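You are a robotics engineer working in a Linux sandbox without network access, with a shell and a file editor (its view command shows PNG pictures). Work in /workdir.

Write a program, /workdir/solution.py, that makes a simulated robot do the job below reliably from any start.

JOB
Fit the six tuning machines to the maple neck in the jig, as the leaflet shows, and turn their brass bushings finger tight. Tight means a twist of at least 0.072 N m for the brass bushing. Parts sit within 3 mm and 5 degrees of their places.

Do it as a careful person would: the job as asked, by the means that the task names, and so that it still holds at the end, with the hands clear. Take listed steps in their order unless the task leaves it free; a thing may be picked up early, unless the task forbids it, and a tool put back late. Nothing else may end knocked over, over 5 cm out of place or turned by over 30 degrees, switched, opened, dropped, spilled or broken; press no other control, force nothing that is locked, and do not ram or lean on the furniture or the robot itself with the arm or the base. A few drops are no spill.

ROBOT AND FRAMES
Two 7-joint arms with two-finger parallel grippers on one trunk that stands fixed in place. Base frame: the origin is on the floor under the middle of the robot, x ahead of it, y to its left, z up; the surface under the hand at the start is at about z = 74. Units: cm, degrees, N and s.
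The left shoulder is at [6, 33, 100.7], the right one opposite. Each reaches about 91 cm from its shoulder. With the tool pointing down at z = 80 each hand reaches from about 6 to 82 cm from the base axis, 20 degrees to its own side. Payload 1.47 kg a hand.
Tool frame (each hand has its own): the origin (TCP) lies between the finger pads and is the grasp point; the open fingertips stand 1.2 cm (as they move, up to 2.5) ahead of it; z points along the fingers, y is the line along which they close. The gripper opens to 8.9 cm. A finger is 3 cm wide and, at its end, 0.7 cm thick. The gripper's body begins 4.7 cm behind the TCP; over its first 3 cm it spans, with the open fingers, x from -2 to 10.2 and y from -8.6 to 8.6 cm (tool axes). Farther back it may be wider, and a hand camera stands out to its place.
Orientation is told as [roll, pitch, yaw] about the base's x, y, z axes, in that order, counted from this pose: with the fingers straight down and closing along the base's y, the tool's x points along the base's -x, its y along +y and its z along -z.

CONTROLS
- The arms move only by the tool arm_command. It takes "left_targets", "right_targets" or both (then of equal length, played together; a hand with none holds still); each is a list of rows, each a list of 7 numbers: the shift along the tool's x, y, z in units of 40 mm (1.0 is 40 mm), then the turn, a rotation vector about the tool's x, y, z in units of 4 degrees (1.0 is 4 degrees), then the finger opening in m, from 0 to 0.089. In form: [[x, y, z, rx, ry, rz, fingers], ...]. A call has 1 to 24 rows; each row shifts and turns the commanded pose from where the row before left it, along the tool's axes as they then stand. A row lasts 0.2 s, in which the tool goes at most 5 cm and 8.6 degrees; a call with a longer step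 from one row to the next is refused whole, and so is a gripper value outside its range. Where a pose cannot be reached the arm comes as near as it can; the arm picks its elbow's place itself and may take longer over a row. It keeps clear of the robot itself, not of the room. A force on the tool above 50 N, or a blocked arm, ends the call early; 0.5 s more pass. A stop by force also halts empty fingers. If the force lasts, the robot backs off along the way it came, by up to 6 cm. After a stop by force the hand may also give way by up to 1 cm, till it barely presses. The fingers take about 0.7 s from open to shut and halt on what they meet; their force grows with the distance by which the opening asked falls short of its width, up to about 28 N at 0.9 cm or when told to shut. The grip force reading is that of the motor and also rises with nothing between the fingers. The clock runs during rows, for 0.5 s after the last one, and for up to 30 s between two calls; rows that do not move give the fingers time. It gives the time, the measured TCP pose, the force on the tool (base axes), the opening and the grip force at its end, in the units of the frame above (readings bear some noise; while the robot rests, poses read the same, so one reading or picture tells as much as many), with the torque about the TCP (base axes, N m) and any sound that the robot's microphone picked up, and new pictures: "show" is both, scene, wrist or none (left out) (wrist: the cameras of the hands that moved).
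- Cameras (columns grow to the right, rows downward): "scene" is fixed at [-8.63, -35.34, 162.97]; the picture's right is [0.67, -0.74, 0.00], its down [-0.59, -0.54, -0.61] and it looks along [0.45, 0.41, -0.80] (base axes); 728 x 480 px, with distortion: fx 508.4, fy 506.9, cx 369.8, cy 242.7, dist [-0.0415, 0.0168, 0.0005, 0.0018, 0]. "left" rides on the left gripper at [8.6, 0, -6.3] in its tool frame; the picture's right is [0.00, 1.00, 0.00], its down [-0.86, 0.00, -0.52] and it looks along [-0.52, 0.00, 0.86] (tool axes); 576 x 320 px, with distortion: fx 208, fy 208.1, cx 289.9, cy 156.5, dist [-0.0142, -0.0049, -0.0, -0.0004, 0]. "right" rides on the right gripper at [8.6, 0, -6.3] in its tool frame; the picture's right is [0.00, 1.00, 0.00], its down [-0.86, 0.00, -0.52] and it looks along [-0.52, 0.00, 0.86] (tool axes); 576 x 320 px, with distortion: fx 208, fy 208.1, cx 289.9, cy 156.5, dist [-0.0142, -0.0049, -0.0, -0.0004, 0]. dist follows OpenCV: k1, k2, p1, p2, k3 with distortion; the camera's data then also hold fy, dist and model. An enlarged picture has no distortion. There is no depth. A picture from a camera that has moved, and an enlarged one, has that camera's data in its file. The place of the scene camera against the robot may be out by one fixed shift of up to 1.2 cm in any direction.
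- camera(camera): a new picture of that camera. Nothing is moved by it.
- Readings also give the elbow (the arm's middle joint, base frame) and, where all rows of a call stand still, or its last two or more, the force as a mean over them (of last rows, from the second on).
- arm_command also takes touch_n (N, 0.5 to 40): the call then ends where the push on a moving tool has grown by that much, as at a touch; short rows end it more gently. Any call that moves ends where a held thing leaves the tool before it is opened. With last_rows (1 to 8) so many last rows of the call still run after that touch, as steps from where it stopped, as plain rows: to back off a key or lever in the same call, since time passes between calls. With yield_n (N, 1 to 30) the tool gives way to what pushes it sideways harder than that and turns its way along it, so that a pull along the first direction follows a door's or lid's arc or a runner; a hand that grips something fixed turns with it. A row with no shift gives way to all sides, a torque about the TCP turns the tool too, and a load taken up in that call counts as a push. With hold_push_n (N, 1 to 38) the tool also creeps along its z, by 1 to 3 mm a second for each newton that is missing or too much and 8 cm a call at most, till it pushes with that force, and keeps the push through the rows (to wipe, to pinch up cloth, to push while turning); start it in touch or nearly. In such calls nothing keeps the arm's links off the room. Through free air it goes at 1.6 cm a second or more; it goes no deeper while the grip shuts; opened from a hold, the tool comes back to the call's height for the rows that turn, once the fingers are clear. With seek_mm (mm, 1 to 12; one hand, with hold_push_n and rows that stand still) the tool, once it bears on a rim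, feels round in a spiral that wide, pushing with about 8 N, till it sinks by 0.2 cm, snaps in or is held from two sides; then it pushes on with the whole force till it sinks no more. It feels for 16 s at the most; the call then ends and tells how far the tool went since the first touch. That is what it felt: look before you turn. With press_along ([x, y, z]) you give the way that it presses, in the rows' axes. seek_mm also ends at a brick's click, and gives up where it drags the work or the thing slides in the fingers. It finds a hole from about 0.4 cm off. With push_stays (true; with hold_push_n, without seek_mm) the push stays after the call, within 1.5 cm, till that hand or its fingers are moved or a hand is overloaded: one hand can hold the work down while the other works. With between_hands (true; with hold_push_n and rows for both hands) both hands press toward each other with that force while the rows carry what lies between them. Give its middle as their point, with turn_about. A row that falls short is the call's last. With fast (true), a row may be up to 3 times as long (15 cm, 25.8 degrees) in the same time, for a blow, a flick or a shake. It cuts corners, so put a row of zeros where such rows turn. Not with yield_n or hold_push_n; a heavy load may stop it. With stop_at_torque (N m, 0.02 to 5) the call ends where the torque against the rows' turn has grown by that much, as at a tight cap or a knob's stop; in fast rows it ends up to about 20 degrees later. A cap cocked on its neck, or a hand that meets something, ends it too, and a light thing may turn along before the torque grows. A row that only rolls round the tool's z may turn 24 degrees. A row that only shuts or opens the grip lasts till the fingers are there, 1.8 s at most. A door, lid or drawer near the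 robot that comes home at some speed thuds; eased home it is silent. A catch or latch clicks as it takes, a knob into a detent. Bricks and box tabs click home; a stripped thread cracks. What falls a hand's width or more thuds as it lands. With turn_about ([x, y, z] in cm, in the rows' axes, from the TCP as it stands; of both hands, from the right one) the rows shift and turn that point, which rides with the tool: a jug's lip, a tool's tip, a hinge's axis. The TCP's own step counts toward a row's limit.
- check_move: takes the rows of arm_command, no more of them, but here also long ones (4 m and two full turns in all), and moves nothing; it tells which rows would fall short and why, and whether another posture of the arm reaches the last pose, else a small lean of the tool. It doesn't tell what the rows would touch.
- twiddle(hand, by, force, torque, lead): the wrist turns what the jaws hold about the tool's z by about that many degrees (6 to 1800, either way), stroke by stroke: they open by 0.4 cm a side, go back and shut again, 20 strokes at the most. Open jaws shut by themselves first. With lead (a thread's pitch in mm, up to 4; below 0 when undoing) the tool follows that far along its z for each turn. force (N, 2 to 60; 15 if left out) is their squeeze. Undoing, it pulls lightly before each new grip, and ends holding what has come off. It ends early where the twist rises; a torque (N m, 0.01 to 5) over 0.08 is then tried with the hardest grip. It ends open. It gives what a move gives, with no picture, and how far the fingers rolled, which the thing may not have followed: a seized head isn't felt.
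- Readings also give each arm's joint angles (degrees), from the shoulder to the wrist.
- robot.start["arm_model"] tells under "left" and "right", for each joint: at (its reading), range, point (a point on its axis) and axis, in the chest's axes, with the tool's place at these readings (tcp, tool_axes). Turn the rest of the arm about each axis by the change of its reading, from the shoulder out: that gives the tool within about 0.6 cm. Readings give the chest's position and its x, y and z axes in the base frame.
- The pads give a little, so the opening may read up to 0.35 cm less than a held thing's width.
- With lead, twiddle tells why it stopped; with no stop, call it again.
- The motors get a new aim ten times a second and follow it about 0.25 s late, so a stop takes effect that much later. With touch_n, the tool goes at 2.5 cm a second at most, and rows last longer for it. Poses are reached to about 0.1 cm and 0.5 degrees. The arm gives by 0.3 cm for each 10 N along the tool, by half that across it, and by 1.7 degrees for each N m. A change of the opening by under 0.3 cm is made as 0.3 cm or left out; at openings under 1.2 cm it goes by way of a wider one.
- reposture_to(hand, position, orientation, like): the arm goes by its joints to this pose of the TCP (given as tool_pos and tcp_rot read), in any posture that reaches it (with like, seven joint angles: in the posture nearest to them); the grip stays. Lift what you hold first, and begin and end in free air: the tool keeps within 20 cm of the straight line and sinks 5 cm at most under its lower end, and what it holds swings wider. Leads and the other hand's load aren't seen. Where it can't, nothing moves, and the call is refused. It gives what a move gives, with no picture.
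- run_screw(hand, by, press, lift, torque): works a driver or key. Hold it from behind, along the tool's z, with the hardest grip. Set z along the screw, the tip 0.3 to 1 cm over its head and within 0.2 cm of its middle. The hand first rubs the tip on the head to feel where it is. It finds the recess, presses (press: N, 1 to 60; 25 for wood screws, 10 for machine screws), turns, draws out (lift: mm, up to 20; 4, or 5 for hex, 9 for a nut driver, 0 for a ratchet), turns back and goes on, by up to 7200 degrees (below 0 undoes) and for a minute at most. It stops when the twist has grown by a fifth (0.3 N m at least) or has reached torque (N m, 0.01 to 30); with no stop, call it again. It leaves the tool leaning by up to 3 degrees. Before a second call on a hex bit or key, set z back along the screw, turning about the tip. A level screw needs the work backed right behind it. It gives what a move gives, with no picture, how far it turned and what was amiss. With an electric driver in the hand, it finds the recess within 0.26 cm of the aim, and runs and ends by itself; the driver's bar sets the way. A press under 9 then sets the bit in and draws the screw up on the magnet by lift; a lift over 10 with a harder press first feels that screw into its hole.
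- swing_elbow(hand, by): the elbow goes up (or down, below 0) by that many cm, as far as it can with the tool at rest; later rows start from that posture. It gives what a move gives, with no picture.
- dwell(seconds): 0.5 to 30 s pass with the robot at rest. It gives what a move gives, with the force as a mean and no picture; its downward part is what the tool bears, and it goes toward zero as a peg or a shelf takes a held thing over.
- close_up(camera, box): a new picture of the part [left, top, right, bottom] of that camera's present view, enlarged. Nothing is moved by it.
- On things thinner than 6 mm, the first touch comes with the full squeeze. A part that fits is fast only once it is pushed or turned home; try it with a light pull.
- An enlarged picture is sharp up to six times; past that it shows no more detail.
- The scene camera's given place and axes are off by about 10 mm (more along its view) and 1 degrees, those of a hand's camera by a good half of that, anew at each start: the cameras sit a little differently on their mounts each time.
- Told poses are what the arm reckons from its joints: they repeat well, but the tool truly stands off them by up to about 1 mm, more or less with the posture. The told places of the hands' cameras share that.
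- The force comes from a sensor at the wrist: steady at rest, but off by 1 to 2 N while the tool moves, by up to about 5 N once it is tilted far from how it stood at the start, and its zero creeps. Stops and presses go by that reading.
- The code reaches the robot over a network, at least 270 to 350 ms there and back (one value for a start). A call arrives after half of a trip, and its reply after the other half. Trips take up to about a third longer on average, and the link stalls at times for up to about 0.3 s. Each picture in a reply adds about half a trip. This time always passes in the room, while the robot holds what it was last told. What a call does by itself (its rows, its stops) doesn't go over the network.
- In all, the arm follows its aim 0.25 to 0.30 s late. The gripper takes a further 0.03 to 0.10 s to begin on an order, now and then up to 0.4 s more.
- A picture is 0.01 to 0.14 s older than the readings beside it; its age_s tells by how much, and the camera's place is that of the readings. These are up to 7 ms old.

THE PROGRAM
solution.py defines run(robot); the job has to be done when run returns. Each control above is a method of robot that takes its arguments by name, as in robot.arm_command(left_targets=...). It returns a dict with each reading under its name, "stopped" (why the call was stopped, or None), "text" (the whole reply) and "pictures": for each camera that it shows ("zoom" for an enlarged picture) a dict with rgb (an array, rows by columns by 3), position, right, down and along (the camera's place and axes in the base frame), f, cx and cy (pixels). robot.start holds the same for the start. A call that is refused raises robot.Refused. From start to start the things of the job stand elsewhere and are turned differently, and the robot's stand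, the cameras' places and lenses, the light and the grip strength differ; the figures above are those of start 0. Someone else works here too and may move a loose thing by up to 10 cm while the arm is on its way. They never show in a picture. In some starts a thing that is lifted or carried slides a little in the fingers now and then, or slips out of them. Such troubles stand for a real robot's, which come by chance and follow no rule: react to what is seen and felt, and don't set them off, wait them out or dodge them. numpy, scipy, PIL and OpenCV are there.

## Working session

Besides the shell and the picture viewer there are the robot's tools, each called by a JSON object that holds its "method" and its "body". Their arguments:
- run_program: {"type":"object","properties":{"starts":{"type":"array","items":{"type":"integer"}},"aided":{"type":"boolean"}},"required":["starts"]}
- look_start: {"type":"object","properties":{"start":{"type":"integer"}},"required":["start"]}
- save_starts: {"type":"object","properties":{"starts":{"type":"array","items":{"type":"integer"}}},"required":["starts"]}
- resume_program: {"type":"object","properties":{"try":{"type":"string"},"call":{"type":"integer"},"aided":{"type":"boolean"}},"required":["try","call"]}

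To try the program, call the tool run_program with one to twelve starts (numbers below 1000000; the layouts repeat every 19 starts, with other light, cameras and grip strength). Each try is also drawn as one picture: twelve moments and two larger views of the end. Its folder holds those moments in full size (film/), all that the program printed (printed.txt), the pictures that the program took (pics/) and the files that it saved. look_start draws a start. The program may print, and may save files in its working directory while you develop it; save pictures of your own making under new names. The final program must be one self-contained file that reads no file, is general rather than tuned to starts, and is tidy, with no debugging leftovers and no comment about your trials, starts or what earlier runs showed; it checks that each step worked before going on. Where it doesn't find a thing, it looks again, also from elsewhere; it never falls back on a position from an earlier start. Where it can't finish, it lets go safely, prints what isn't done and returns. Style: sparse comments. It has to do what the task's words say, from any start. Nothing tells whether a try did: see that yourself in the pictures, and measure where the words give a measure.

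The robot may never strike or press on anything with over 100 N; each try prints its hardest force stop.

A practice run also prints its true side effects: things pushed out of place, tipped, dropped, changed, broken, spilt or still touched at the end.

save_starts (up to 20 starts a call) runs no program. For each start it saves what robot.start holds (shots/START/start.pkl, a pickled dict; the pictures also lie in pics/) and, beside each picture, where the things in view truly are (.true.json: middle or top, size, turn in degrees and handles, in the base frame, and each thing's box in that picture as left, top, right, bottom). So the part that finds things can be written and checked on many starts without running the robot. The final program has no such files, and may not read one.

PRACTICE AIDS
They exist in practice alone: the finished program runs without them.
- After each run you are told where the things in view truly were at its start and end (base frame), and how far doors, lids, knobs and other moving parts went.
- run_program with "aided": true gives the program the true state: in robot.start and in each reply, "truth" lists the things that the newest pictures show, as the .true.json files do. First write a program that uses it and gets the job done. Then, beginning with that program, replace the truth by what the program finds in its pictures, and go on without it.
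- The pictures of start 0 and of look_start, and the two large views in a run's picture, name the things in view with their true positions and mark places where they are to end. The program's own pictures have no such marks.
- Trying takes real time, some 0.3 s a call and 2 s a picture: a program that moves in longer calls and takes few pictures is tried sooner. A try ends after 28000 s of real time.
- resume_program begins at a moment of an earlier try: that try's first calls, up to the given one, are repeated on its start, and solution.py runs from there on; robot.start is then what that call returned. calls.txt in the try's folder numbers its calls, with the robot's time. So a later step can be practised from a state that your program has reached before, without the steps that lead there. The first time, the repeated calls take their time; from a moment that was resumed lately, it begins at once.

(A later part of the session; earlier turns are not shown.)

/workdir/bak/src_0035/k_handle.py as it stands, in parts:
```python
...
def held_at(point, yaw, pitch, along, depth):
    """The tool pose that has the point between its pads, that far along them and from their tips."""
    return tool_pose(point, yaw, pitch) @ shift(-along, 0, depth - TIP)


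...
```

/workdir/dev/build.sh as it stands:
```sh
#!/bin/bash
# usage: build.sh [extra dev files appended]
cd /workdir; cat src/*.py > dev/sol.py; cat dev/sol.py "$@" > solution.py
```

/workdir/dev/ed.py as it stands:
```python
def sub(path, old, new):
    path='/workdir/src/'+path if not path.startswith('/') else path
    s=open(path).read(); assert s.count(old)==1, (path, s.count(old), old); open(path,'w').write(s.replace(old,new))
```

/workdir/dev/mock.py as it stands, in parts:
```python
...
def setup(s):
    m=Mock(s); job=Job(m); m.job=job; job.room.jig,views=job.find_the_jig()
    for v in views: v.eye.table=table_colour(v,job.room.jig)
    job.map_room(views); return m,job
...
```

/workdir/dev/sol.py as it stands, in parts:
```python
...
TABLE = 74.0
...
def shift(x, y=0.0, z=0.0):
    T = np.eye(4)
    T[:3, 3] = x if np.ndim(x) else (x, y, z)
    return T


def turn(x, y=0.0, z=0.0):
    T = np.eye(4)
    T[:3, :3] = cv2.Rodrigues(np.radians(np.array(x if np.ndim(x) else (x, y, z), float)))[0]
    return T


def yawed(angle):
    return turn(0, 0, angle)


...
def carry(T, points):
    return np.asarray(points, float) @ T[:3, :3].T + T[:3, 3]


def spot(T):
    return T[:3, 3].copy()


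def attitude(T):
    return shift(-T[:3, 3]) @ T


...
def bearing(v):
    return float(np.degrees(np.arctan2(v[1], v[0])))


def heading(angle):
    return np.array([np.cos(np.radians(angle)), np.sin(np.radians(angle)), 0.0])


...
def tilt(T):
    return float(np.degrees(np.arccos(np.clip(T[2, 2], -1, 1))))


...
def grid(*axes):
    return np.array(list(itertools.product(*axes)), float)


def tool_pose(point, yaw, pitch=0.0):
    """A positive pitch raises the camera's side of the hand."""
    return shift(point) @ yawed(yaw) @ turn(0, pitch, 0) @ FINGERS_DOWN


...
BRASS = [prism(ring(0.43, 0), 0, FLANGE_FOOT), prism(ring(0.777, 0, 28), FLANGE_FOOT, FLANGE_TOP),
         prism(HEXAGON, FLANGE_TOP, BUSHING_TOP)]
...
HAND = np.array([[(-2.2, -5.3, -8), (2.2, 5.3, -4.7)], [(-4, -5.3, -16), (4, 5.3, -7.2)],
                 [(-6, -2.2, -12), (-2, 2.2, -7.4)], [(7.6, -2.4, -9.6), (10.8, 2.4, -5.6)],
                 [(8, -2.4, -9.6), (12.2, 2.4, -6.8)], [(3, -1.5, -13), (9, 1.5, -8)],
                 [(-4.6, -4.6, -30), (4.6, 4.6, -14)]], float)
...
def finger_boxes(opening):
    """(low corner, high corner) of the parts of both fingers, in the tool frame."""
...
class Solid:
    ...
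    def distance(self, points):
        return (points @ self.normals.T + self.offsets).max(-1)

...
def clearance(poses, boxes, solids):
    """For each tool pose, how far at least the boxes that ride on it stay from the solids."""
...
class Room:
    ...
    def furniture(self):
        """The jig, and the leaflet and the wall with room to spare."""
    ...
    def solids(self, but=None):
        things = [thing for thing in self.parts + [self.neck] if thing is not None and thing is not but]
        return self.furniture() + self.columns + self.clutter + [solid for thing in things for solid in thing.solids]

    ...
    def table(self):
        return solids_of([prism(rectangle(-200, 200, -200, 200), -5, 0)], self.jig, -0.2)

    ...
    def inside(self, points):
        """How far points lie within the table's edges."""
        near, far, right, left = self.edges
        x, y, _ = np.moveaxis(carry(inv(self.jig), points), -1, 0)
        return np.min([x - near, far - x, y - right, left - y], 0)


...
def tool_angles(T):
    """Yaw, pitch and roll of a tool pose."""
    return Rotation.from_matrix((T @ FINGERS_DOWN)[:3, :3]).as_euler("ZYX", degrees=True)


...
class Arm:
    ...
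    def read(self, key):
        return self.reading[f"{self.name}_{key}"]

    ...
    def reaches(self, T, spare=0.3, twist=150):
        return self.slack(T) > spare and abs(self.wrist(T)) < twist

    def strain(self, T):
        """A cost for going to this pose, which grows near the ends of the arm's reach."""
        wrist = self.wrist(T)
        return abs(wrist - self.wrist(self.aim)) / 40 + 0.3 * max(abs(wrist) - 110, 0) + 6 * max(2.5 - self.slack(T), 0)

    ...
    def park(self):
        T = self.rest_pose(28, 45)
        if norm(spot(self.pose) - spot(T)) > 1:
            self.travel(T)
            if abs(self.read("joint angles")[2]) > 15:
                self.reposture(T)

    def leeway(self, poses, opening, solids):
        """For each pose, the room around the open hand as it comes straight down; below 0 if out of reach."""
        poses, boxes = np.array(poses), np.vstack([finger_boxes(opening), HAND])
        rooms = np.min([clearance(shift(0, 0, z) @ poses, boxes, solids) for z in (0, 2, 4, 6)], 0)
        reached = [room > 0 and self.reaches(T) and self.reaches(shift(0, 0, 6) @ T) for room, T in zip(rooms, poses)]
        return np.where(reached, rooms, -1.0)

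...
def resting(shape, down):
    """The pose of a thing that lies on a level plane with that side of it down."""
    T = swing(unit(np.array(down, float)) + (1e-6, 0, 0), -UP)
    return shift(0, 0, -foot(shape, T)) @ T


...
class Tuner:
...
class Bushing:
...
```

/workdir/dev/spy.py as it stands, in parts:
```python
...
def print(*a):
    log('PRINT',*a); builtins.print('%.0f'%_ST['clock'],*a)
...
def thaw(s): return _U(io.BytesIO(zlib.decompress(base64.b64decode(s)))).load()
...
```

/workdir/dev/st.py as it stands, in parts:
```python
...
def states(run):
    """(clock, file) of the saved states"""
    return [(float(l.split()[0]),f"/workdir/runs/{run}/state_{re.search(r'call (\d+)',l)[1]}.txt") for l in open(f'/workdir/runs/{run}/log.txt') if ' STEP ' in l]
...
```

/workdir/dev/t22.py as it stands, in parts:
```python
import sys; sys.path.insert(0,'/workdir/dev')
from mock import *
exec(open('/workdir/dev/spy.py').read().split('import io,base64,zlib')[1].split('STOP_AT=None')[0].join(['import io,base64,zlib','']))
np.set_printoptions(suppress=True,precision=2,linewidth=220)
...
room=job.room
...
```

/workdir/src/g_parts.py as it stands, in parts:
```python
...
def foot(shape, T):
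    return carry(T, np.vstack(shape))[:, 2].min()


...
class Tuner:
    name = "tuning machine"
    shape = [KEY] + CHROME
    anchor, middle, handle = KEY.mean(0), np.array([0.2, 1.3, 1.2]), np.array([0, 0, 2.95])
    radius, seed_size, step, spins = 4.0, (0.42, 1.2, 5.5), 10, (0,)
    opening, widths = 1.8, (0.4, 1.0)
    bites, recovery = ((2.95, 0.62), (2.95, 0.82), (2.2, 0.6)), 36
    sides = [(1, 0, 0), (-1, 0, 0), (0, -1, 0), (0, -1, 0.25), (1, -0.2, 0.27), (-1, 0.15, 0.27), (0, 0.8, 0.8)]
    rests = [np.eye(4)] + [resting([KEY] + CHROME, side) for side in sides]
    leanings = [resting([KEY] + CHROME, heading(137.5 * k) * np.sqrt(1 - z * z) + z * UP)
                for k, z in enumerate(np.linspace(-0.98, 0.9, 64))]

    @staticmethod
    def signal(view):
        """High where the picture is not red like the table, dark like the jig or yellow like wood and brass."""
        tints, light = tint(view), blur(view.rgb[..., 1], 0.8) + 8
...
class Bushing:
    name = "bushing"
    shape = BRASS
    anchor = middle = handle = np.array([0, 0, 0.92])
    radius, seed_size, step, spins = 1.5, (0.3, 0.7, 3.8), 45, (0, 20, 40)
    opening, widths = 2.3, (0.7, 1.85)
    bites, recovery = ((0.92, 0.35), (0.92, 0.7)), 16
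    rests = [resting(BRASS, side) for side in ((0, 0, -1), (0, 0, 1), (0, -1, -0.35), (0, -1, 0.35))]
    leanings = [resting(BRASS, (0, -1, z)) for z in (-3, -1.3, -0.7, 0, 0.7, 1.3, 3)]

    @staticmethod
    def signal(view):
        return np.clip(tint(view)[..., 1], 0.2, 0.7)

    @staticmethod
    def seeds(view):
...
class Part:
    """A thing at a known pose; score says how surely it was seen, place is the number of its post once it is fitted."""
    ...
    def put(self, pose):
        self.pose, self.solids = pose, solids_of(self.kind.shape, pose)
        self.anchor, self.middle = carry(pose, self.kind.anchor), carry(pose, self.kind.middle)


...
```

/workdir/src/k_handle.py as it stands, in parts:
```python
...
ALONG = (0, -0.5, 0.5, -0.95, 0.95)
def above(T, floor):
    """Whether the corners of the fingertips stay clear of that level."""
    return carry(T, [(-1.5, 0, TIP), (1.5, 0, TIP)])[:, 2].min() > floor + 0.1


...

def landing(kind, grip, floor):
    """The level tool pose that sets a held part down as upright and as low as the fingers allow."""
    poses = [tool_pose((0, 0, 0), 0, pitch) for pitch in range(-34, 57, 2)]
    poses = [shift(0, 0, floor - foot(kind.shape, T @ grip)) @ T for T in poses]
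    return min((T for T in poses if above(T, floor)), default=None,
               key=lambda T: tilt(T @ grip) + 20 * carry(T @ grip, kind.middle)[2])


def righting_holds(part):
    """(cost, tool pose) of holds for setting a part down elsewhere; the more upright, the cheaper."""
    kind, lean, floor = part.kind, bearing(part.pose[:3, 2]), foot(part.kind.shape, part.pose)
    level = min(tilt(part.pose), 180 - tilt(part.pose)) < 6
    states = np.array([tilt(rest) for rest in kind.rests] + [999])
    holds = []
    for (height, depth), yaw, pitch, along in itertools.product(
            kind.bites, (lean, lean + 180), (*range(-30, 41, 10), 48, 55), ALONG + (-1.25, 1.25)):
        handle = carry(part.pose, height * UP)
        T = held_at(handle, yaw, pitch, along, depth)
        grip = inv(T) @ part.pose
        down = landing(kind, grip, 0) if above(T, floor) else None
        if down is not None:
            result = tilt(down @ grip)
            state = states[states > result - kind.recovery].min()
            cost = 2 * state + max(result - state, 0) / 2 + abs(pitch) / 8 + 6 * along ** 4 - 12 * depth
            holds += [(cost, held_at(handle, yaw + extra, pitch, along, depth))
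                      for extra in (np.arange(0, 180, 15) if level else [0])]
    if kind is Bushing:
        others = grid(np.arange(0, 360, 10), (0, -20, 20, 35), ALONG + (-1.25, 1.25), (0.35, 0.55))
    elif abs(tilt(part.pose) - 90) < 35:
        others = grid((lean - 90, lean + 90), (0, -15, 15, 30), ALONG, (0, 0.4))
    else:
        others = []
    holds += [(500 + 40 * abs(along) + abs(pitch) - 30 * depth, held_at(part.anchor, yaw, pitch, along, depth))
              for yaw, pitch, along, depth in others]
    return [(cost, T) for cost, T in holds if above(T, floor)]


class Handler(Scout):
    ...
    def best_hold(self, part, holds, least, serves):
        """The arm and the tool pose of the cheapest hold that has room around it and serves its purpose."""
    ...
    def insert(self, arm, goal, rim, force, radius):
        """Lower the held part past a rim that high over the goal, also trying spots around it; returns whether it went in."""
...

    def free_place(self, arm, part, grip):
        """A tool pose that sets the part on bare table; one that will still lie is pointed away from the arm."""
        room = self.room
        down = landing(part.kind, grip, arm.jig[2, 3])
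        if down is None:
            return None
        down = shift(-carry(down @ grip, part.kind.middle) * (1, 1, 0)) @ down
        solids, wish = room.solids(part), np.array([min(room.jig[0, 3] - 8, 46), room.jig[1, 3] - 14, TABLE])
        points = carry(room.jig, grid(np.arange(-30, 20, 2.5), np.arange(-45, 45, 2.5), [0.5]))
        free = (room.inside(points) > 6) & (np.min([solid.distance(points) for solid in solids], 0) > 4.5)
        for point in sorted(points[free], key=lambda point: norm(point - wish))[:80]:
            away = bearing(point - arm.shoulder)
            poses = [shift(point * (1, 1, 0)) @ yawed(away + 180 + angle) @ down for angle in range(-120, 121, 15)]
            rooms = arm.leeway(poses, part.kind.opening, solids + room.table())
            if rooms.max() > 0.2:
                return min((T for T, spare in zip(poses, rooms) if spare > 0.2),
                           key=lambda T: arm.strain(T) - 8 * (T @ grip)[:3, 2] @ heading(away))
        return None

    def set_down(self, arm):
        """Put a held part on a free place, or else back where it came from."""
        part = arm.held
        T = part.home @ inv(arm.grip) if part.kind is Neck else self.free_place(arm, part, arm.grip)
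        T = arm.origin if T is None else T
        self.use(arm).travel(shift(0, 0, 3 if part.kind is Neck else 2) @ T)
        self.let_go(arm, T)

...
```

```bash
cd /workdir && cat dev/ed.py && python - <<'E'
import sys; sys.path.insert(0,'dev')
from ed import sub
sub('k_handle.py','''def landing(kind, grip, floor):
    """The level tool pose that sets a held part down as upright and as low as the fingers allow."""
    poses = [tool_pose((0, 0, 0), 0, pitch) for pitch in range(-34, 57, 2)]
    poses = [shift(0, 0, floor - foot(kind.shape, T @ grip)) @ T for T in poses]
    return min((T for T in poses if above(T, floor)), default=None,
               key=lambda T: tilt(T @ grip) + 20 * carry(T @ grip, kind.middle)[2])
''','''def outcome(kind, pose):
    """A cost for letting a part go like that: for the tilt that it comes to rest at, and for toppling there."""
    rest = min(angle for angle in kind.tilts if angle > tilt(pose) - kind.recovery)
    return 2 * rest + abs(tilt(pose) - rest) / 2


def landing(kind, grip, floor):
    """The level tool pose that sets a held part down as upright and as gently as the fingers allow."""
    poses = [tool_pose((0, 0, 0), 0, pitch) for pitch in range(-34, 57, 2)]
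    poses = [shift(0, 0, floor - foot(kind.shape, T @ grip)) @ T for T in poses]
    return min((T for T in poses if above(T, floor)), default=None,
               key=lambda T: outcome(kind, T @ grip) + 10 * carry(T @ grip, kind.middle)[2])
''')
sub('k_handle.py','''    states = np.array([tilt(rest) for rest in kind.rests] + [999])
''','')
sub('k_handle.py','''            result = tilt(down @ grip)
            state = states[states > result - kind.recovery].min()
            cost = 2 * state + max(result - state, 0) / 2 + abs(pitch) / 8 + 6 * along ** 4 - 12 * depth
''','''            cost = outcome(kind, down @ grip) + abs(pitch) / 8 + 6 * along ** 4 - 12 * depth
''')
sub('k_handle.py','(0, -20, 20, 35), ALONG','(0, -20, 20, 35, 52), ALONG')
sub('g_parts.py','''    bites, recovery = ((2.95, 0.62), (2.95, 0.82), (2.2, 0.6)), 36
''','''    bites, tilts, recovery = ((2.95, 0.62), (2.95, 0.82), (2.2, 0.6)), (0, 90, 135, 180), 36
''')
sub('g_parts.py','''    bites, recovery = ((0.92, 0.35), (0.92, 0.7)), 16
''','''    bites, tilts, recovery = ((0.92, 0.35), (0.92, 0.7)), (0, 71, 109, 180), 16
''')
sub('k_handle.py','''        solids, wish = room.solids(part), np.array([min(room.jig[0, 3] - 8, 46), room.jig[1, 3] - 14, TABLE])
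        points = carry(room.jig, grid(np.arange(-30, 20, 2.5), np.arange(-45, 45, 2.5), [0.5]))
        free = (room.inside(points) > 6) & (np.min([solid.distance(points) for solid in solids], 0) > 4.5)
        for point in sorted(points[free], key=lambda point: norm(point - wish))[:80]:
''','''        solids, wish = room.solids(part), carry(room.jig, (-5, -14, 0))
        points = carry(room.jig, grid(np.arange(-30, 20, 3), np.arange(-45, 45, 3), [0.5]))
        free = (room.inside(points) > 7) & (np.min([solid.distance(points) for solid in solids], 0) > 4.5)
        costs = abs(norm((points - arm.shoulder)[:, :2], axis=1) - 50) + 0.4 * norm(points - wish, axis=1)
        for point in points[free][np.argsort(costs[free])][:70]:
''')
E
dev/build.sh; python dev/t22.py 030_start214 712 3
cat > dev/t21.py <<'E'
import sys; sys.path.insert(0,'/workdir/dev')
from mock import *
import time
exec(open('/workdir/dev/spy.py').read().split('import io,base64,zlib')[1].split('STOP_AT=None')[0].join(['import io,base64,zlib','']))
import glob,re
run=sys.argv[1]; m,job=setup(int(run.split('start')[1])%19)
f=sorted(glob.glob(f'/workdir/runs/{run}/state_*.txt'),key=lambda s:int(re.findall(r'\d+',s)[-1]))[1]
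job.room=thaw(open(f).read())['room']
for p in job.room.parts: p.failed_holds=[]
for a in job.arms: a.room=job.room; a.jig=job.room.jig; a.park()
COM={Tuner:np.array([0.09,0.7,0.78]),Bushing:np.array([0,0,0.88])}
def settle(kind,T):
    pts=np.vstack(kind.shape)-COM[kind]; R=attitude(T); h=lambda R:-carry(R,pts)[:,2].min()
    for step in (2,0.5):
        while True:
            c=[turn(step*heading(a))@R for a in range(0,360,10)]; b=min(c,key=h)
            if h(b)<h(R)-1e-6: R=b
            else: break
    P=shift(carry(T,COM[kind])-carry(R,COM[kind]))@R
    return shift(0,0,job.room.jig[2,3]-foot(kind.shape,P))@P
rng=np.random.default_rng(int(sys.argv[2])); only=sys.argv[4] if len(sys.argv)>4 else 'tb'
homes=[p for p in job.room.parts if p.score>0.7 and p.kind.name[0] in only]
print(run,spot(job.room.jig).round())
for trial in range(int(sys.argv[3])):
    h=homes[rng.integers(len(homes))]; kind=h.kind; keep=list(job.room.parts)
    job.room.parts=[p for p in keep if p is not h and (kind is Tuner or p.kind is Bushing)]
    for k in range(100):
        T=np.eye(4); T[:3,:3]=Rotation.random(random_state=rng.integers(1e6)).as_matrix()
        p=Part(kind,settle(kind,shift(h.middle+rng.normal(0,5,3))@T))
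        if tilt(p.pose)>30 and job.room.inside(p.middle)>1 and min(s.distance(carry(p.pose,np.vstack(kind.shape))).min() for s in job.room.solids())>0.1: break
    job.room.parts.append(p); out=[kind.name[0],str(p.middle[:2].round())]; t=time.time()
    for k in range(6):
        out.append('%.0f'%tilt(p.pose))
        if tilt(p.pose)<25: break
        H=job.best_hold(p,righting_holds(p),0.05,lambda arm,grip:job.free_place(arm,p,grip) is not None)
        if not H: out.append('NONE'); break
        g=inv(H[1])@p.pose; D=job.free_place(H[0],p,g); hd=carry(g,kind.handle)
        out.append('(%s %s %.0f>%.0f t%.0f @%.0f,%.0f)'%(H[0].name[0],'key' if abs(hd[1])>1 else '%.2f'%hd[0],tool_angles(H[1])[1],tool_angles(D)[1],tilt(D@g),*spot(D)[:2]))
        p.put(settle(kind,D@g))
    print(*out,'%.0fs'%(time.time()-t),flush=True); job.room.parts=keep
E
(timeout 280 python dev/t21.py 030_start234 1 10 b > /tmp/a.txt 2>&1 &) ; timeout 280 python dev/t21.py 028_start197 1 10 b; cat /tmp/a.txt
```

```text
def sub(path, old, new):
    path='/workdir/src/'+path if not path.startswith('/') else path
    s=open(path).read(); assert s.count(old)==1, (path, s.count(old), old); open(path,'w').write(s.replace(old,new))
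edges [-23.   30.5 -52.   71.5] [48.42  3.08 74.01]
bushing [ 78.62 -27.56  74.79] 94.39293718866882 43.293380249198485 6 0
140 [43. 10. -0.] [-0.   -0.    2.13] land -12 t72 [('-1.00 -1.00 sl-4.4 u-144 st55', True), ('-1.00 -1.00 sl-23.0 u-102 st156', True)]
140 [-137.  -10.    0.] [0.   0.   2.13] land 12 t72 [('-1.00 -1.00 sl-4.4 u36 st42', True), ('-1.00 -1.00 sl-23.0 u78 st155', True)]
141 [43.  0.  0.] [ 0.5  -0.    2.13] land -18 t76 [('-1.00 -1.00 sl-1.0 u-141 st34', True), ('-1.00 -1.00 sl-22.4 u-97 st152', True)]
028_start197 [48. 13. 74.]
b [ 30. -18.] 68 (r -0.95 0>56 t12 @51,-7) 0 2s
b [ 47. -16.] 68 (r -0.95 0>56 t12 @51,-7) 0 2s
b [52.  2.] 90 (r 0.50 -10>8 t72 @42,1) 68 (r -0.95 0>56 t12 @51,-7) 0 4s
b [ 45. -20.] 90 (r -0.50 0>18 t72 @42,1) 68 (r -0.95 0>56 t12 @51,-7) 0 4s
b [ 38. -15.] 109 (r -0.95 0>38 t71 @42,1) 68 (r -0.95 0>56 t12 @51,-7) 0 4s
b [41.  2.] 90 (r -0.50 0>18 t72 @42,1) 68 (r -0.95 0>56 t12 @46,0) 0 4s
b [42. 35.] 68 (l 0.50 0>-6 t71 @42,-2) 68 (r -0.95 0>56 t12 @51,-7) 0 3s
b [ 48. -18.] 68 (r -1.25 0>4 t72 @43,0) 68 (r -0.95 0>56 t12 @51,-7) 0 3s
b [41.  5.] 68 (r 0.00 0>-4 t69 @42,1) 68 (r -0.95 0>56 t12 @46,0) 0 3s
b [53.  4.] 180 (r -0.95 0>56 t124 @52,-9) 109 (r -0.95 0>38 t71 @42,1) 68 (r -0.95 0>56 t12 @51,-7) 0 5s
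030_start234 [44. -7. 74.]
b [ 46. -23.] 109 (r -0.95 0>38 t71 @55,-31) 68 (r -0.95 0>56 t12 @59,-32) 0 3s
b [ 56. -28.] 105 (r -0.95 0>34 t71 @55,-28) 68 (r 0.00 0>4 t72 @56,-28) 68 (r -0.00 0>4 t72 @56,-28) 68 (r 0.00 0>4 t72 @56,-28) 68 (r -0.00 0>4 t72 @56,-28) 68 (r -0.00 0>4 t72 @56,-28) 7s
b [ 43. -26.] 68 (r -0.95 0>56 t12 @59,-32) 0 2s
b [ 28. -15.] 180 (r -0.95 0>56 t124 @59,-32) 90 (r -0.50 0>18 t72 @55,-31) 68 (r -0.95 0>56 t12 @59,-32) 0 4s
b [ 26. -17.] 68 (l -0.95 0>56 t12 @30,-16) 0 2s
b [ 45. -25.] 90 (r -0.50 0>18 t72 @55,-28) 68 (r -0.95 0>56 t12 @59,-32) 0 3s
b [27. -3.] 180 (r -1.25 0>56 t124 @59,-32) 105 (r -0.95 0>34 t71 @55,-30) 68 (r -0.95 0>56 t12 @59,-32) 0 3s
b [ 40. -33.] 68 (r -0.95 0>56 t12 @59,-32) 0 1s
b [ 36. -28.] 180 (r -0.95 0>56 t124 @59,-32) 109 (r -0.95 0>38 t71 @55,-31) 68 (r -0.95 0>56 t12 @59,-32) 0 4s
b [ 41. -24.] 90 (r 0.50 0>-18 t72 @55,-31) 68 (r -0.95 0>56 t12 @59,-32) 0 3s
```

```bash
cd /workdir && cat > /tmp/dbg.py <<'E'
import sys; sys.argv=['','030_start234','1','0','b']
exec(open('/workdir/dev/t21.py').read())
np.set_printoptions(suppress=True,precision=2,linewidth=220)
room=job.room; room.parts=[]
a=job.right
for kind,rests in ((Bushing,[Bushing.rests[2],resting(BRASS,(0,-1,0.08)),Bushing.rests[3]]),(Tuner,Tuner.rests[1:])):
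  for rest in rests:
    print(kind.name,round(tilt(rest)))
    P=shift(0,0,room.jig[2,3])@yawed(-bearing(rest[:3,2]))@rest
    p=Part(kind,P); H=sorted(righting_holds(p),key=lambda h:h[0])[:150]
    own=[p.solids[k] for k in (0,1,3)] if kind is Tuner else []
    ok=clearance([T for _,T in H],np.vstack([finger_boxes(kind.opening),HAND]),own+room.table())>0.2
    H=[h for h,o in zip(H,ok) if o]
    for d in (30,36,42,48,54,60):
        row=[]
        for rel in range(-180,180,20):
            M=shift(a.shoulder[0]+d,a.shoulder[1],0)@yawed(rel)
            row.append(min([c+a.strain(M@T) for c,T in H if a.reaches(M@T) and a.reaches(shift(0,0,6)@M@T)],default=999))
        print(d,' '.join('%3d'%v for v in row))
E
python /tmp/dbg.py
```

```text
030_start234 [44. -7. 74.]
bushing 71
30 137 138  19  13  10   9   9   8   8   8   8   8   9   9  10  13  19 138
36 137 138  19  13  10   9   9   8   8   8   8   8   9   9  10  13  19 138
42 137 138  20  13  10   9   9   9   8   8   8   9   9   9  10  13  20 138
48 137 138  20  13  10   9   9   9   8   8   8   9   9   9  10  13  20 138
54 137 138  20  13  10   9   9   9   8   8   8   9   9   9  10  13  20 138
60 137 138  20  13  10   9   9   9   8   8   8   9   9   9  10  13  20 138
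bushing 95
30 140 141 142 142 141 141 140 140 140 139 140 140 140 141 141 142 142 141
36 140 141 141 142 141 141 140 140 140 139 140 140 140 141 141 142 141 141
42 140 141 141 142 141 141 140 140 140 139 140 140 140 141 141 142 141 141
48 140 141 141 141 141 141 140 140 140 139 140 140 140 141 141 141 141 141
54 139 140 141 141 141 141 141 140 140 139 140 140 141 141 141 141 141 140
60 139 140 141 141 141 141 141 140 140 139 140 140 141 141 141 141 141 140
bushing 109
30 144 145 145 146 145 144 144 143 143 142 143 143 144 144 145 146 145 145
36 144 145 145 146 145 144 144 143 143 142 143 143 144 144 145 146 145 145
42 144 145 145 146 145 144 144 143 143 142 143 143 144 144 145 146 145 145
48 144 145 145 146 145 144 144 143 143 142 143 143 144 144 145 146 145 145
54 144 145 145 146 145 144 144 143 143 142 143 143 144 144 145 146 145 145
60 144 145 145 146 145 144 144 143 143 142 143 143 144 144 145 146 145 145
tuning machine 90
30 170 170  18   8   3   3   3   2   2   2   2   2   3   3   3   8  18 170
36 170 170  18   7   3   3   3   2   2   2   2   2   3   3   3   7  18 170
42 170 170  13   5   3   3   3   2   2   2   2   2   3   3   3   5  13 170
48 170  24   7   4   3   3   3   3   2   2   2   3   3   3   3   4   7  24
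54 170  18   9   4   3   3   3   3   2   2   2   3   3   3   3   4   9  18
60 170 170   7   4   4   3   3   4   4   3   4   4   3   3   4   4   7 170
tuning machine 90
30 170 170  18  11   9   9   8   8   7   7   7   8   8   9   9  11  18 170
36 170 170  18  11   9   9   8   8   7   7   7   8   8   9   9  11  18 170
42 170 170  18  11   9   9   8   8   7   7   7   8   8   9   9  11  18 170
48 170 170  18  12   9   9   8   8   7   7   7   8   8   9   9  12  18 170
54 170 170  18  12   9   9   8   8   7   7   7   8   8   9   9  12  18 170
60 170 170  19  12   9   9   8   8   7   7   7   8   8   9   9  12  19 170
tuning machine 90
30 170 170  18  11   9   9   8   8   7   7   7   8   8   9   9  11  18 170
36 170 170  18  11   9   9   8   8   7   7   7   8   8   9   9  11  18 170
42 170 170  18  11   9   9   8   8   7   7   7   8   8   9   9  11  18 170
48 170 170  18  12   9   9   8   8   7   7   7   8   8   9   9  12  18 170
54 170 170  18  12   9   9   8   8   7   7   7   8   8   9   9  12  18 170
60 170 170  19  12   9   9   8   8   7   7   7   8   8   9   9  12  19 170
tuning machine 104
30 490 489 489 488 488 488 488 489 489 490 489 489 488 488 488 488 489 489
36 490 489 489 488 488 488 488 489 489 490 489 489 488 488 488 488 489 489
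42 490 489 489 488 488 488 488 489 489 490 489 489 488 488 488 488 489 489
48 490 489 489 488 488 488 488 489 489 490 489 489 488 488 488 488 489 489
54 490 489 489 488 488 488 488 489 489 490 489 489 488 488 488 488 489 489
60 490 489 489 488 488 488 488 489 489 490 489 489 488 488 488 488 489 489
tuning machine 105
30 187 188 188 189 190 189 189 188 188 187 188 188 189 189 190 189 188 188
36 187 188 188 189 189 189 189 188 188 187 188 188 189 189 189 189 188 188
42 187 188 188 189 189 189 189 188 188 187 188 188 189 189 189 189 188 188
48 187 188 188 189 189 189 189 188 188 187 188 188 189 189 189 189 188 188
54 187 188 188 189 189 189 189 188 188 187 188 188 189 189 189 189 188 188
60 187 188 188 189 189 189 189 188 188 187 188 188 189 189 189 189 188 188
tuning machine 105
30 187 188 189 189 190 189 189 188 188 187 188 188 189 189 190 189 189 188
36 187 188 189 189 190 189 189 188 188 187 188 188 189 189 190 189 189 188
42 187 188 189 189 190 189 189 188 188 187 188 188 189 189 190 189 189 188
48 187 188 188 189 190 189 189 188 188 187 188 188 189 189 190 189 188 188
54 187 188 188 189 190 189 189 188 188 187 188 188 189 189 190 189 188 188
60 187 188 188 189 190 189 189 188 188 187 188 188 189 189 190 189 188 188
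tuning machine 135
30 999 999 196 185 180 180 180 179 179 179 179 179 180 180 180 185 196 999
36 999 999 193 183 180 180 180 179 179 179 179 179 180 180 180 183 193 999
42 999 999 188 181 180 180 180 179 179 179 179 179 180 180 180 181 188 999
48 188 187 180 181 181 180 180 179 179 179 179 179 180 180 181 181 180 187
54 179 180 180 181 181 180 180 179 179 179 179 179 180 180 181 181 180 180
60 179 179 180 181 181 180 180 180 179 179 179 180 180 180 181 181 180 179
```

```bash
cd /workdir && cat > /tmp/dbg.py <<'E'
import sys; sys.argv=['','030_start234','1','0','b']
exec(open('/workdir/dev/t21.py').read())
np.set_printoptions(suppress=True,precision=2,linewidth=220)
room=job.room; room.parts=[p for p in room.parts if p.kind is Bushing]
print([p.middle[:2].round() for p in room.parts], room.edges, spot(room.leaflet))
a=job.right
P=shift(56,-28,room.jig[2,3])@yawed(10-bearing(Bushing.rests[2][:3,2]))@Bushing.rests[2]
p=Part(Bushing,P); H=sorted(righting_holds(p),key=lambda h:h[0])[:6]
for c,T in H:
    g=inv(T)@P; D=landing(Bushing,g,room.jig[2,3]); print(c,tool_angles(T),tool_angles(D),tilt(D@g))
g=inv(H[0][1])@P; down=landing(Bushing,g,room.jig[2,3]); down = shift(-carry(down @ g, Bushing.middle) * (1, 1, 0)) @ down
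for y in range(0,-55,-3):
    row=''
    for x in range(26,75,3):
        point=np.array([x,y,0.]); away=bearing(point-a.shoulder)
        poses=[shift(point)@yawed(away+180+an)@down for an in range(-120,121,15)]
        r=a.leeway(poses,2.3,room.furniture()+room.table()+room.columns)
        row+='%3d'%(r>0.2).sum()
    print('%4d'%y,row)
print('    ',''.join('%3d'%x for x in range(26,75,3)))
E
python /tmp/dbg.py
```

```text
030_start234 [44. -7. 74.]
[array([ 53., -24.]), array([ 58., -23.]), array([ 42., -25.]), array([ 29., -13.])] (np.float64(-23.0), np.float64(31.0), np.float64(-52.5), np.float64(71.0)) [52.8   5.02 74.05]
8.042014390410609 [-170.    0.    0.] [ 0. 56.  0.] 14.709953780821218
10.417014390410603 [10. 55. -0.] [  0. -10.   0.] 5.709953780821209
12.0420143904106 [10. 48.  0.] [  0. -12.   0.] 10.7099537808212
17.80341439041061 [-170.    0.    0.] [ 0. 56.  0.] 14.709953780821218
19.97841439041062 [10. 55. -0.] [ 0. -2.  0.] 13.709953780821234
20.178414390410605 [10. 55. -0.] [  0. -10.   0.] 5.709953780821209
   0   0  0  0  0  0  0  0  0  0  0  0  0  0  0  0  0  0
  -3   0  0  0  0  0  0  0  0  0  0  0  0  0  0  0  0  0
  -6   0  0  0  0  0  0  0  0  0  0  0  0  0  0  0  0  0
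  -9   0  0  0  0  0  0  0  0  0  0  0  0  0  0  0  0  0
 -12   0  0  0  0  0  0  0  0  0  0  0  0  0  0  0  0  0
 -15   0  0  0  0  0  0  0  0  0  0  0  0  0  0  0  0  0
 -18   0  0  0  0  0  0  0  0  0  0  0  0  0  0  0  0  0
 -21   0  0  0  0  0  0  0  0  0  0  1  1  2  1  1  0  0
 -24   0  0  0  0  0  0  0  0  0  0  0  1  2  2  1  0  0
 -27   0  0  0  0  0  0  0  0  0  0  0  2  2  2  1  0  0
 -30   0  0  0  0  0  0  0  0  0  0  0  2  2  2  2  0  0
 -33   0  0  0  0  0  0  0  0  0  0  0  2  3  2  2  0  0
 -36   0  0  0  0  0  0  0  0  0  0  0  2  3  2  2  0  0
 -39   0  0  0  0  0  0  0  0  0  0  0  2  3  3  2  0  0
 -42   0  0  0  0  0  0  0  0  0  0  0  3  3  3  2  0  0
 -45   0  0  0  0  0  0  0  0  0  0  2  3  3  3  2  0  0
 -48   0  0  0  0  0  0  0  0  0  0  4  6  5  4  3  0  0
 -51   0  0  0  0  0  0  0  0  0  0  4  6  4  4  3  0  0
 -54   0  0  0  0  0  0  0  0  0  1  4  5  4  3  2  1  0
      26 29 32 35 38 41 44 47 50 53 56 59 62 65 68 71 74
```

```bash
cd /workdir && python - <<'E'
import sys,re; sys.path.insert(0,'dev')
from ed import sub
s=open('src/k_handle.py').read()
a=s.index('    def free_place'); b=s.index('    def set_down')
s=s[:a]+'''    def free_place(self, arm, part, grip):
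        """A tool pose that sets the part on bare table; one that will still lie is pointed away from the arm."""
        room, kind = self.room, part.kind
        down = landing(kind, grip, arm.jig[2, 3])
        if down is None:
            return None
        down = shift(-carry(down @ grip, kind.middle) * (1, 1, 0)) @ down
        turns = [yawed(angle) @ down for angle in range(40, 321, 10)]
        turns = [T for T in turns if tilt(T @ grip) < kind.recovery or (T @ grip)[0, 2] > -0.1]
        solids, base = room.solids(part), shift(arm.shoulder * (1, 1, 0))
        wish = bearing(carry(room.jig, (-5, -16, 0)) - arm.shoulder)
        for distance in (44, 48, 40, 52, 36, 56, 32, 60):
            reached = [T for T in turns if arm.reaches(base @ shift(distance) @ T, 0.8)]
            for angle in sorted(range(-80, 81, 4), key=lambda angle: abs(angle - wish)) if reached else ():
                place = base @ yawed(angle) @ shift(distance)
                point = carry(place, (0, 0, TABLE + 0.5))
                if room.inside(point) > 7 and all(solid.distance(point) > 4.5 for solid in solids):
                    free = arm.leeway(place @ reached, kind.opening, solids + room.table()) > 0.2
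                    if free.any():
                        return place @ min(np.array(reached)[free],
                                           key=lambda T: arm.strain(place @ T) - 8 * (T @ grip)[0, 2])
        return None

'''+s[b:]
open('src/k_handle.py','w').write(s)
E
dev/build.sh
(timeout 280 python dev/t21.py 030_start234 1 24 b > /tmp/a.txt 2>&1 &) ; timeout 280 python dev/t21.py 028_start197 1 24 b; sleep 10; cat /tmp/a.txt
```

```text
028_start197 [48. 13. 74.]
b [ 30. -18.] 68 (r -0.95 0>56 t12 @49,-3) 0 2s
b [ 47. -16.] 68 (r -0.95 0>56 t12 @49,-3) 0 2s
b [52.  2.] 90 (r 0.50 -10>8 t72 @41,-7) 68 (r -0.95 0>56 t12 @49,-3) 0 4s
b [ 45. -20.] 90 (r -0.50 0>18 t72 @41,-7) 68 (r -0.95 0>56 t12 @49,-3) 0 4s
b [ 38. -15.] 109 (r -0.95 0>38 t71 @41,-7) 68 (r -0.95 0>56 t12 @49,-3) 0 4s
b [41.  2.] 90 (r -0.50 0>18 t72 @41,-7) 68 (r -0.95 0>56 t12 @47,-1) 0 4s
b [42. 35.] 68 (l 0.50 0>-6 t71 @35,6) 68 (r -0.95 0>56 t12 @49,-3) 0 3s
b [ 48. -18.] 68 (r -1.25 0>4 t72 @42,-8) 68 (r -0.95 0>56 t12 @49,-3) 0 3s
b [41.  5.] 68 (r 0.00 0>-4 t69 @42,-7) 68 (r -0.95 0>56 t12 @47,-1) 0 3s
b [53.  4.] 180 (r -0.95 0>56 t124 @49,-3) 109 (r -0.95 0>38 t71 @41,-7) 68 (r -0.95 0>56 t12 @49,-3) 0 5s
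b [ 42. -16.] 68 (r -0.95 0>56 t12 @49,-3) 0 2s
b [38. 24.] 103 (l 0.95 0>-32 t71 @35,5) 68 (r -0.95 0>56 t12 @49,-3) 0 3s
b [ 41. -16.] 68 (r -0.95 0>56 t12 @49,-3) 0 2s
b [53. -5.] 109 (r 0.95 0>-34 t75 @42,-7) 68 (r -0.95 0>56 t12 @47,-1) 0 4s
b [ 38. -25.] 68 (r -0.95 0>56 t12 @49,-3) 0 2s
b [39. 26.] 90 (l -0.50 0>18 t72 @35,5) 68 (l -0.95 0>56 t12 @43,-4) 0 3s
b [34. 27.] 68 (l -1.25 0>12 t71 @35,6) 68 (r -0.95 0>56 t12 @49,-3) 0 3s
b [ 46. -14.] 90 (r 0.50 0>-18 t72 @42,-7) 68 (r -0.95 0>56 t12 @49,-3) 0 4s
b [ 40. -21.] 180 (r -0.95 0>56 t124 @49,-3) 109 (r -0.95 0>38 t71 @41,-7) 68 (r -0.95 0>56 t12 @49,-3) 0 5s
b [ 35. -17.] 180 (r -0.95 0>56 t124 @49,-3) 109 (r -0.95 0>38 t71 @41,-7) 68 (r -0.95 0>56 t12 @49,-3) 0 5s
b [ 29. -18.] 109 (r 0.95 0>-34 t75 @42,-7) 68 (r -0.95 0>56 t12 @49,-3) 0 4s
b [44. -4.] 68 (r -0.95 0>56 t12 @47,-1) 0 2s
b [ 35. -19.] 68 (r -0.95 0>56 t12 @49,-3) 0 2s
b [ 46. -18.] 90 (r 0.50 0>-18 t72 @42,-7) 68 (r -0.95 0>56 t12 @49,-3) 0 4s
030_start234 [44. -7. 74.]
b [ 46. -23.] 109 (r -0.95 0>38 t71 @48,-20) 68 (r -0.95 0>56 t12 @58,-31) 0 3s
b [ 56. -28.] 105 (r -0.95 0>34 t71 @48,-20) 68 (r -0.95 0>56 t12 @58,-31) 0 3s
b [ 43. -26.] 68 (r -0.95 0>56 t12 @58,-31) 0 2s
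b [ 28. -15.] 180 (r -0.95 0>56 t124 @58,-31) 90 (r 0.50 0>-18 t72 @48,-21) 68 (r -0.95 0>56 t12 @58,-31) 0 4s
b [ 26. -17.] 68 (l -0.95 0>56 t12 @58,34) 0 2s
b [ 45. -25.] 90 (r -0.50 0>18 t72 @48,-21) 68 (r -0.95 0>56 t12 @58,-31) 0 3s
b [27. -3.] 180 (r -1.25 0>56 t124 @58,-30) 109 (r -0.95 10>48 t71 @58,-30) 68 (r -0.00 0>4 t72 @48,-21) 68 (r -0.95 0>56 t12 @58,-31) 0 5s
b [ 40. -33.] 68 (r -0.95 0>56 t12 @58,-31) 0 1s
b [ 36. -28.] 180 (r -0.95 0>56 t124 @58,-31) 109 (r -0.95 10>48 t71 @58,-30) 68 (r 0.50 0>-4 t72 @48,-21) 68 (r -0.95 0>56 t12 @58,-31) 0 5s
b [ 41. -24.] 90 (r 0.50 0>-18 t72 @48,-21) 68 (r -0.95 0>56 t12 @58,-31) 0 3s
b [ 57. -19.] 68 (r -1.25 52>48 t71 @58,-30) 68 (r -0.95 0>56 t12 @58,-31) 0 2s
b [ 32. -14.] 90 (r -0.50 0>18 t72 @48,-21) 68 (r -0.95 0>56 t12 @58,-31) 0 3s
b [ 54. -23.] 109 (r 0.95 -30>6 t73 @47,-21) 68 (l 0.00 -10>-6 t72 @46,51) 68 (l -0.95 0>56 t12 @58,34) 0 4s
b [ 54. -27.] 105 (r 0.95 0>-34 t71 @48,-21) 68 (r -0.95 0>56 t12 @58,-31) 0 3s
b [ 27. -16.] 180 (r -0.95 0>56 t124 @58,-31) 90 (r 0.50 0>-18 t72 @48,-21) 68 (r -0.95 0>56 t12 @58,-31) 0 4s
b [ 33. -15.] 180 (r -0.95 0>56 t124 @58,-31) 105 (r 0.95 0>-34 t71 @48,-21) 68 (r -0.95 0>56 t12 @58,-31) 0 4s
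b [ 40. -21.] 68 (r -0.95 0>56 t12 @58,-31) 0 1s
b [23. -8.] 68 (r -0.95 0>56 t12 @58,-31) 0 1s
b [ 41. -23.] 68 (l -0.95 0>56 t12 @58,34) 0 2s
b [ 30. -13.] 68 (r -0.95 0>56 t12 @58,-31) 0 2s
b [ 31. -25.] 180 (r -1.25 0>56 t124 @58,-30) 109 (r 0.95 0>-34 t75 @48,-21) 68 (r -0.95 0>56 t12 @58,-31) 0 4s
b [ 56. -27.] 109 (r -0.95 20>56 t73 @58,-31) 68 (r 0.00 0>4 t72 @48,-21) 68 (r -0.95 0>56 t12 @58,-31) 0 4s
b [ 56. -18.] 68 NONE 1s
b [ 29. -13.] 68 (r -0.95 0>56 t12 @58,-31) 0 2s
```

```bash
cd /workdir && python - <<'E'
import sys,re; sys.path.insert(0,'dev')
s=open('src/k_handle.py').read()
a=s.index('    def free_place'); b=s.index('    def set_down')
s=s[:a]+'''    def free_place(self, arm, part, grip):
        """A tool pose that sets the part on bare table; one that will still lie must be easy to take again."""
        room, kind = self.room, part.kind
        down = landing(kind, grip, arm.jig[2, 3])
        if down is None:
            return None
        down = shift(-carry(down @ grip, kind.middle) * (1, 1, 0)) @ down
        pose, turns = down @ grip, [yawed(angle) for angle in range(40, 321, 10)]
        again = down if tilt(pose) < kind.recovery else held_at(carry(pose, kind.middle), bearing(pose[:3, 2]) + 180)
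        solids, base, places = room.solids(part), shift(arm.shoulder * (1, 1, 0)), []
        for out in map(shift, range(32, 65, 3)):
            reached = np.array([T for T in turns if all(arm.reaches(base @ out @ T @ P, 0.8) for P in (down, again))])
            places += [(base @ yawed(angle) @ out, reached) for angle in range(-80, 81, 4) if len(reached)]
        wish = carry(room.jig, (-3, -18, 0))
        for place, reached in sorted(places, key=lambda option: norm((spot(option[0]) - wish)[:2])):
            point = carry(place, (0, 0, TABLE + 0.5))
            if room.inside(point) > 7 and all(solid.distance(point) > 4.5 for solid in solids):
                rooms = [arm.leeway(place @ reached @ P, kind.opening, solids + room.table()) for P in (down, again)]
                free = place @ reached[np.min(rooms, 0) > 0.2]
                if len(free):
                    return min(free, key=lambda T: arm.strain(T @ down) + arm.strain(T @ again)) @ down
        return None

'''+s[b:]
open('src/k_handle.py','w').write(s)
E
dev/build.sh
(timeout 280 python dev/t21.py 030_start234 1 24 b > /tmp/a.txt 2>&1 &) ; timeout 280 python dev/t21.py 028_start197 2 24 t; sleep 1; cat /tmp/a.txt
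```

```text
028_start197 [48. 13. 74.]
t [ 51. -10.] 105 (r -0.53 0>14 t91 @47,-7) 90 (r -0.50 -10>56 t24 @50,-6) 0 2s
t [56. -4.] 90 (l -0.95 30>30 t90 @54,-9) 90 (r -0.50 0>56 t34 @54,-8) 0 2s
t [53. -8.] 105 (r 0.53 0>-14 t91 @54,-10) 90 (r -0.50 -10>56 t24 @54,-8) 0 2s
t [ 48. -23.] 90 (r -0.50 0>56 t34 @54,-8) 0 1s
t [ 50. -11.] 105 (r 0.52 0>-14 t91 @47,-10) 90 (r -0.50 0>56 t34 @49,-6) 0 2s
t [50.  2.] 90 (l key 0>6 t90 @52,-4) 90 (l -0.50 0>56 t34 @52,-6) 0 2s
t [ 40. -13.] 90 (l -1.25 55>-34 t1 @46,-8) 0 1s
t [ 53. -20.] 90 (r -0.50 0>56 t34 @50,-6) 0 1s
t [60. -7.] 104 (r key 0>56 t98 @60,-12) 90 (r -0.50 0>56 t34 @54,-7) 0 2s
t [51.  0.] 90 (r key 15>8 t90 @54,-8) 90 (r -0.50 0>56 t34 @54,-8) 0 2s
t [ 53. -29.] 90 (r 0.50 0>0 t90 @53,-10) 90 (r -0.50 0>56 t34 @52,-7) 0 2s
t [ 66. -17.] 90 (r -0.50 0>56 t34 @54,-8) 0 1s
t [57. -5.] 141 NONE 1s
t [58. -5.] 102 (r key -15>-16 t102 @51,-6) 102 (r -0.52 0>12 t90 @55,-9) 90 (r -0.50 -10>56 t24 @54,-8) 0 2s
t [ 43. -15.] 90 (r key 0>6 t90 @44,-9) 90 (r -0.50 0>56 t34 @50,-6) 0 2s
t [ 53. -13.] 141 (r -1.25 0>50 t91 @54,-9) 141 (r -1.25 0>50 t91 @54,-9) 141 (r -1.25 0>50 t91 @54,-9) 141 (r -1.25 0>50 t91 @54,-9) 141 (r -1.25 0>50 t91 @54,-9) 141 (r -1.25 0>50 t91 @54,-9) 5s
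t [ 52. -14.] 90 (r -0.50 0>56 t34 @50,-6) 0 1s
t [ 42. -12.] 90 (r -0.50 -10>56 t24 @50,-6) 0 1s
t [ 56. -10.] 90 (r -0.50 0>56 t34 @54,-8) 0 1s
t [ 45. -11.] 90 (r -0.50 0>56 t34 @49,-6) 0 1s
t [ 57. -14.] 90 (l -0.50 0>56 t34 @34,-24) 0 1s
t [57. -4.] 90 (r key -15>-22 t90 @54,-10) 90 (r -0.50 10>10 t90 @53,-6) 90 (r -0.50 10>10 t90 @53,-6) 90 (r -0.50 10>10 t90 @53,-6) 90 (r -0.50 10>10 t90 @53,-6) 90 (r -0.50 10>10 t90 @53,-6) 7s
t [56. -3.] 90 (r -0.50 0>56 t34 @54,-8) 0 1s
t [53. -9.] 141 (r -1.25 0>50 t91 @47,-9) 141 (r -1.25 0>50 t91 @47,-9) 141 (r -1.25 0>50 t91 @47,-9) 141 (r -1.25 0>50 t91 @47,-9) 141 (r -1.25 0>50 t91 @47,-9) 141 (r -1.25 0>50 t91 @47,-9) 5s
030_start234 [44. -7. 74.]
b [ 46. -23.] 109 (r -0.95 0>38 t71 @48,-20) 68 (r -0.95 0>56 t12 @59,-30) 0 3s
b [ 56. -28.] 105 (r -0.95 0>34 t71 @44,-19) 68 (r -0.95 0>56 t12 @59,-30) 0 3s
b [ 43. -26.] 68 (r -0.95 0>56 t12 @59,-30) 0 2s
b [ 28. -15.] 180 (r -0.95 0>56 t124 @59,-34) 90 (r 0.50 0>-18 t72 @37,-24) 68 (r -0.95 0>56 t12 @59,-30) 0 4s
b [ 26. -17.] 68 (l -0.95 0>56 t12 @40,-19) 0 2s
b [ 45. -25.] 90 (r -0.50 0>18 t72 @37,-24) 68 (r -0.95 0>56 t12 @59,-30) 0 3s
b [27. -3.] 180 (r -1.25 0>56 t124 @59,-34) 109 (r -0.95 0>38 t71 @48,-20) 68 (r -0.95 0>56 t12 @59,-30) 0 4s
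b [ 40. -33.] 68 (r -0.95 0>56 t12 @59,-30) 0 1s
b [ 36. -28.] 180 (r -0.95 0>56 t124 @59,-34) 109 (r -0.95 0>38 t71 @48,-20) 68 (r -0.95 0>56 t12 @59,-30) 0 4s
b [ 41. -24.] 90 (r 0.50 0>-18 t72 @40,-26) 68 (r -0.95 0>56 t12 @59,-30) 0 3s
b [ 57. -19.] 68 (r -1.25 52>48 t71 @56,-30) 68 (r -0.95 0>56 t12 @59,-30) 0 2s
b [ 32. -14.] 90 (r -0.50 0>18 t72 @37,-24) 68 (r -0.95 0>56 t12 @59,-30) 0 3s
b [ 54. -23.] 109 (r 0.95 -30>6 t73 @36,-23) 68 (r -0.95 0>56 t12 @59,-30) 0 3s
b [ 54. -27.] 105 (r 0.95 0>-34 t71 @37,-25) 68 (r -0.95 0>56 t12 @59,-30) 0 3s
b [ 27. -16.] 180 (r -0.95 0>56 t124 @59,-34) 90 (r 0.50 0>-18 t72 @37,-24) 68 (r -0.95 0>56 t12 @59,-30) 0 4s
b [ 33. -15.] 180 (r -0.95 0>56 t124 @59,-34) 109 (r -0.95 0>38 t71 @48,-20) 68 (r -0.95 0>56 t12 @59,-30) 0 4s
```

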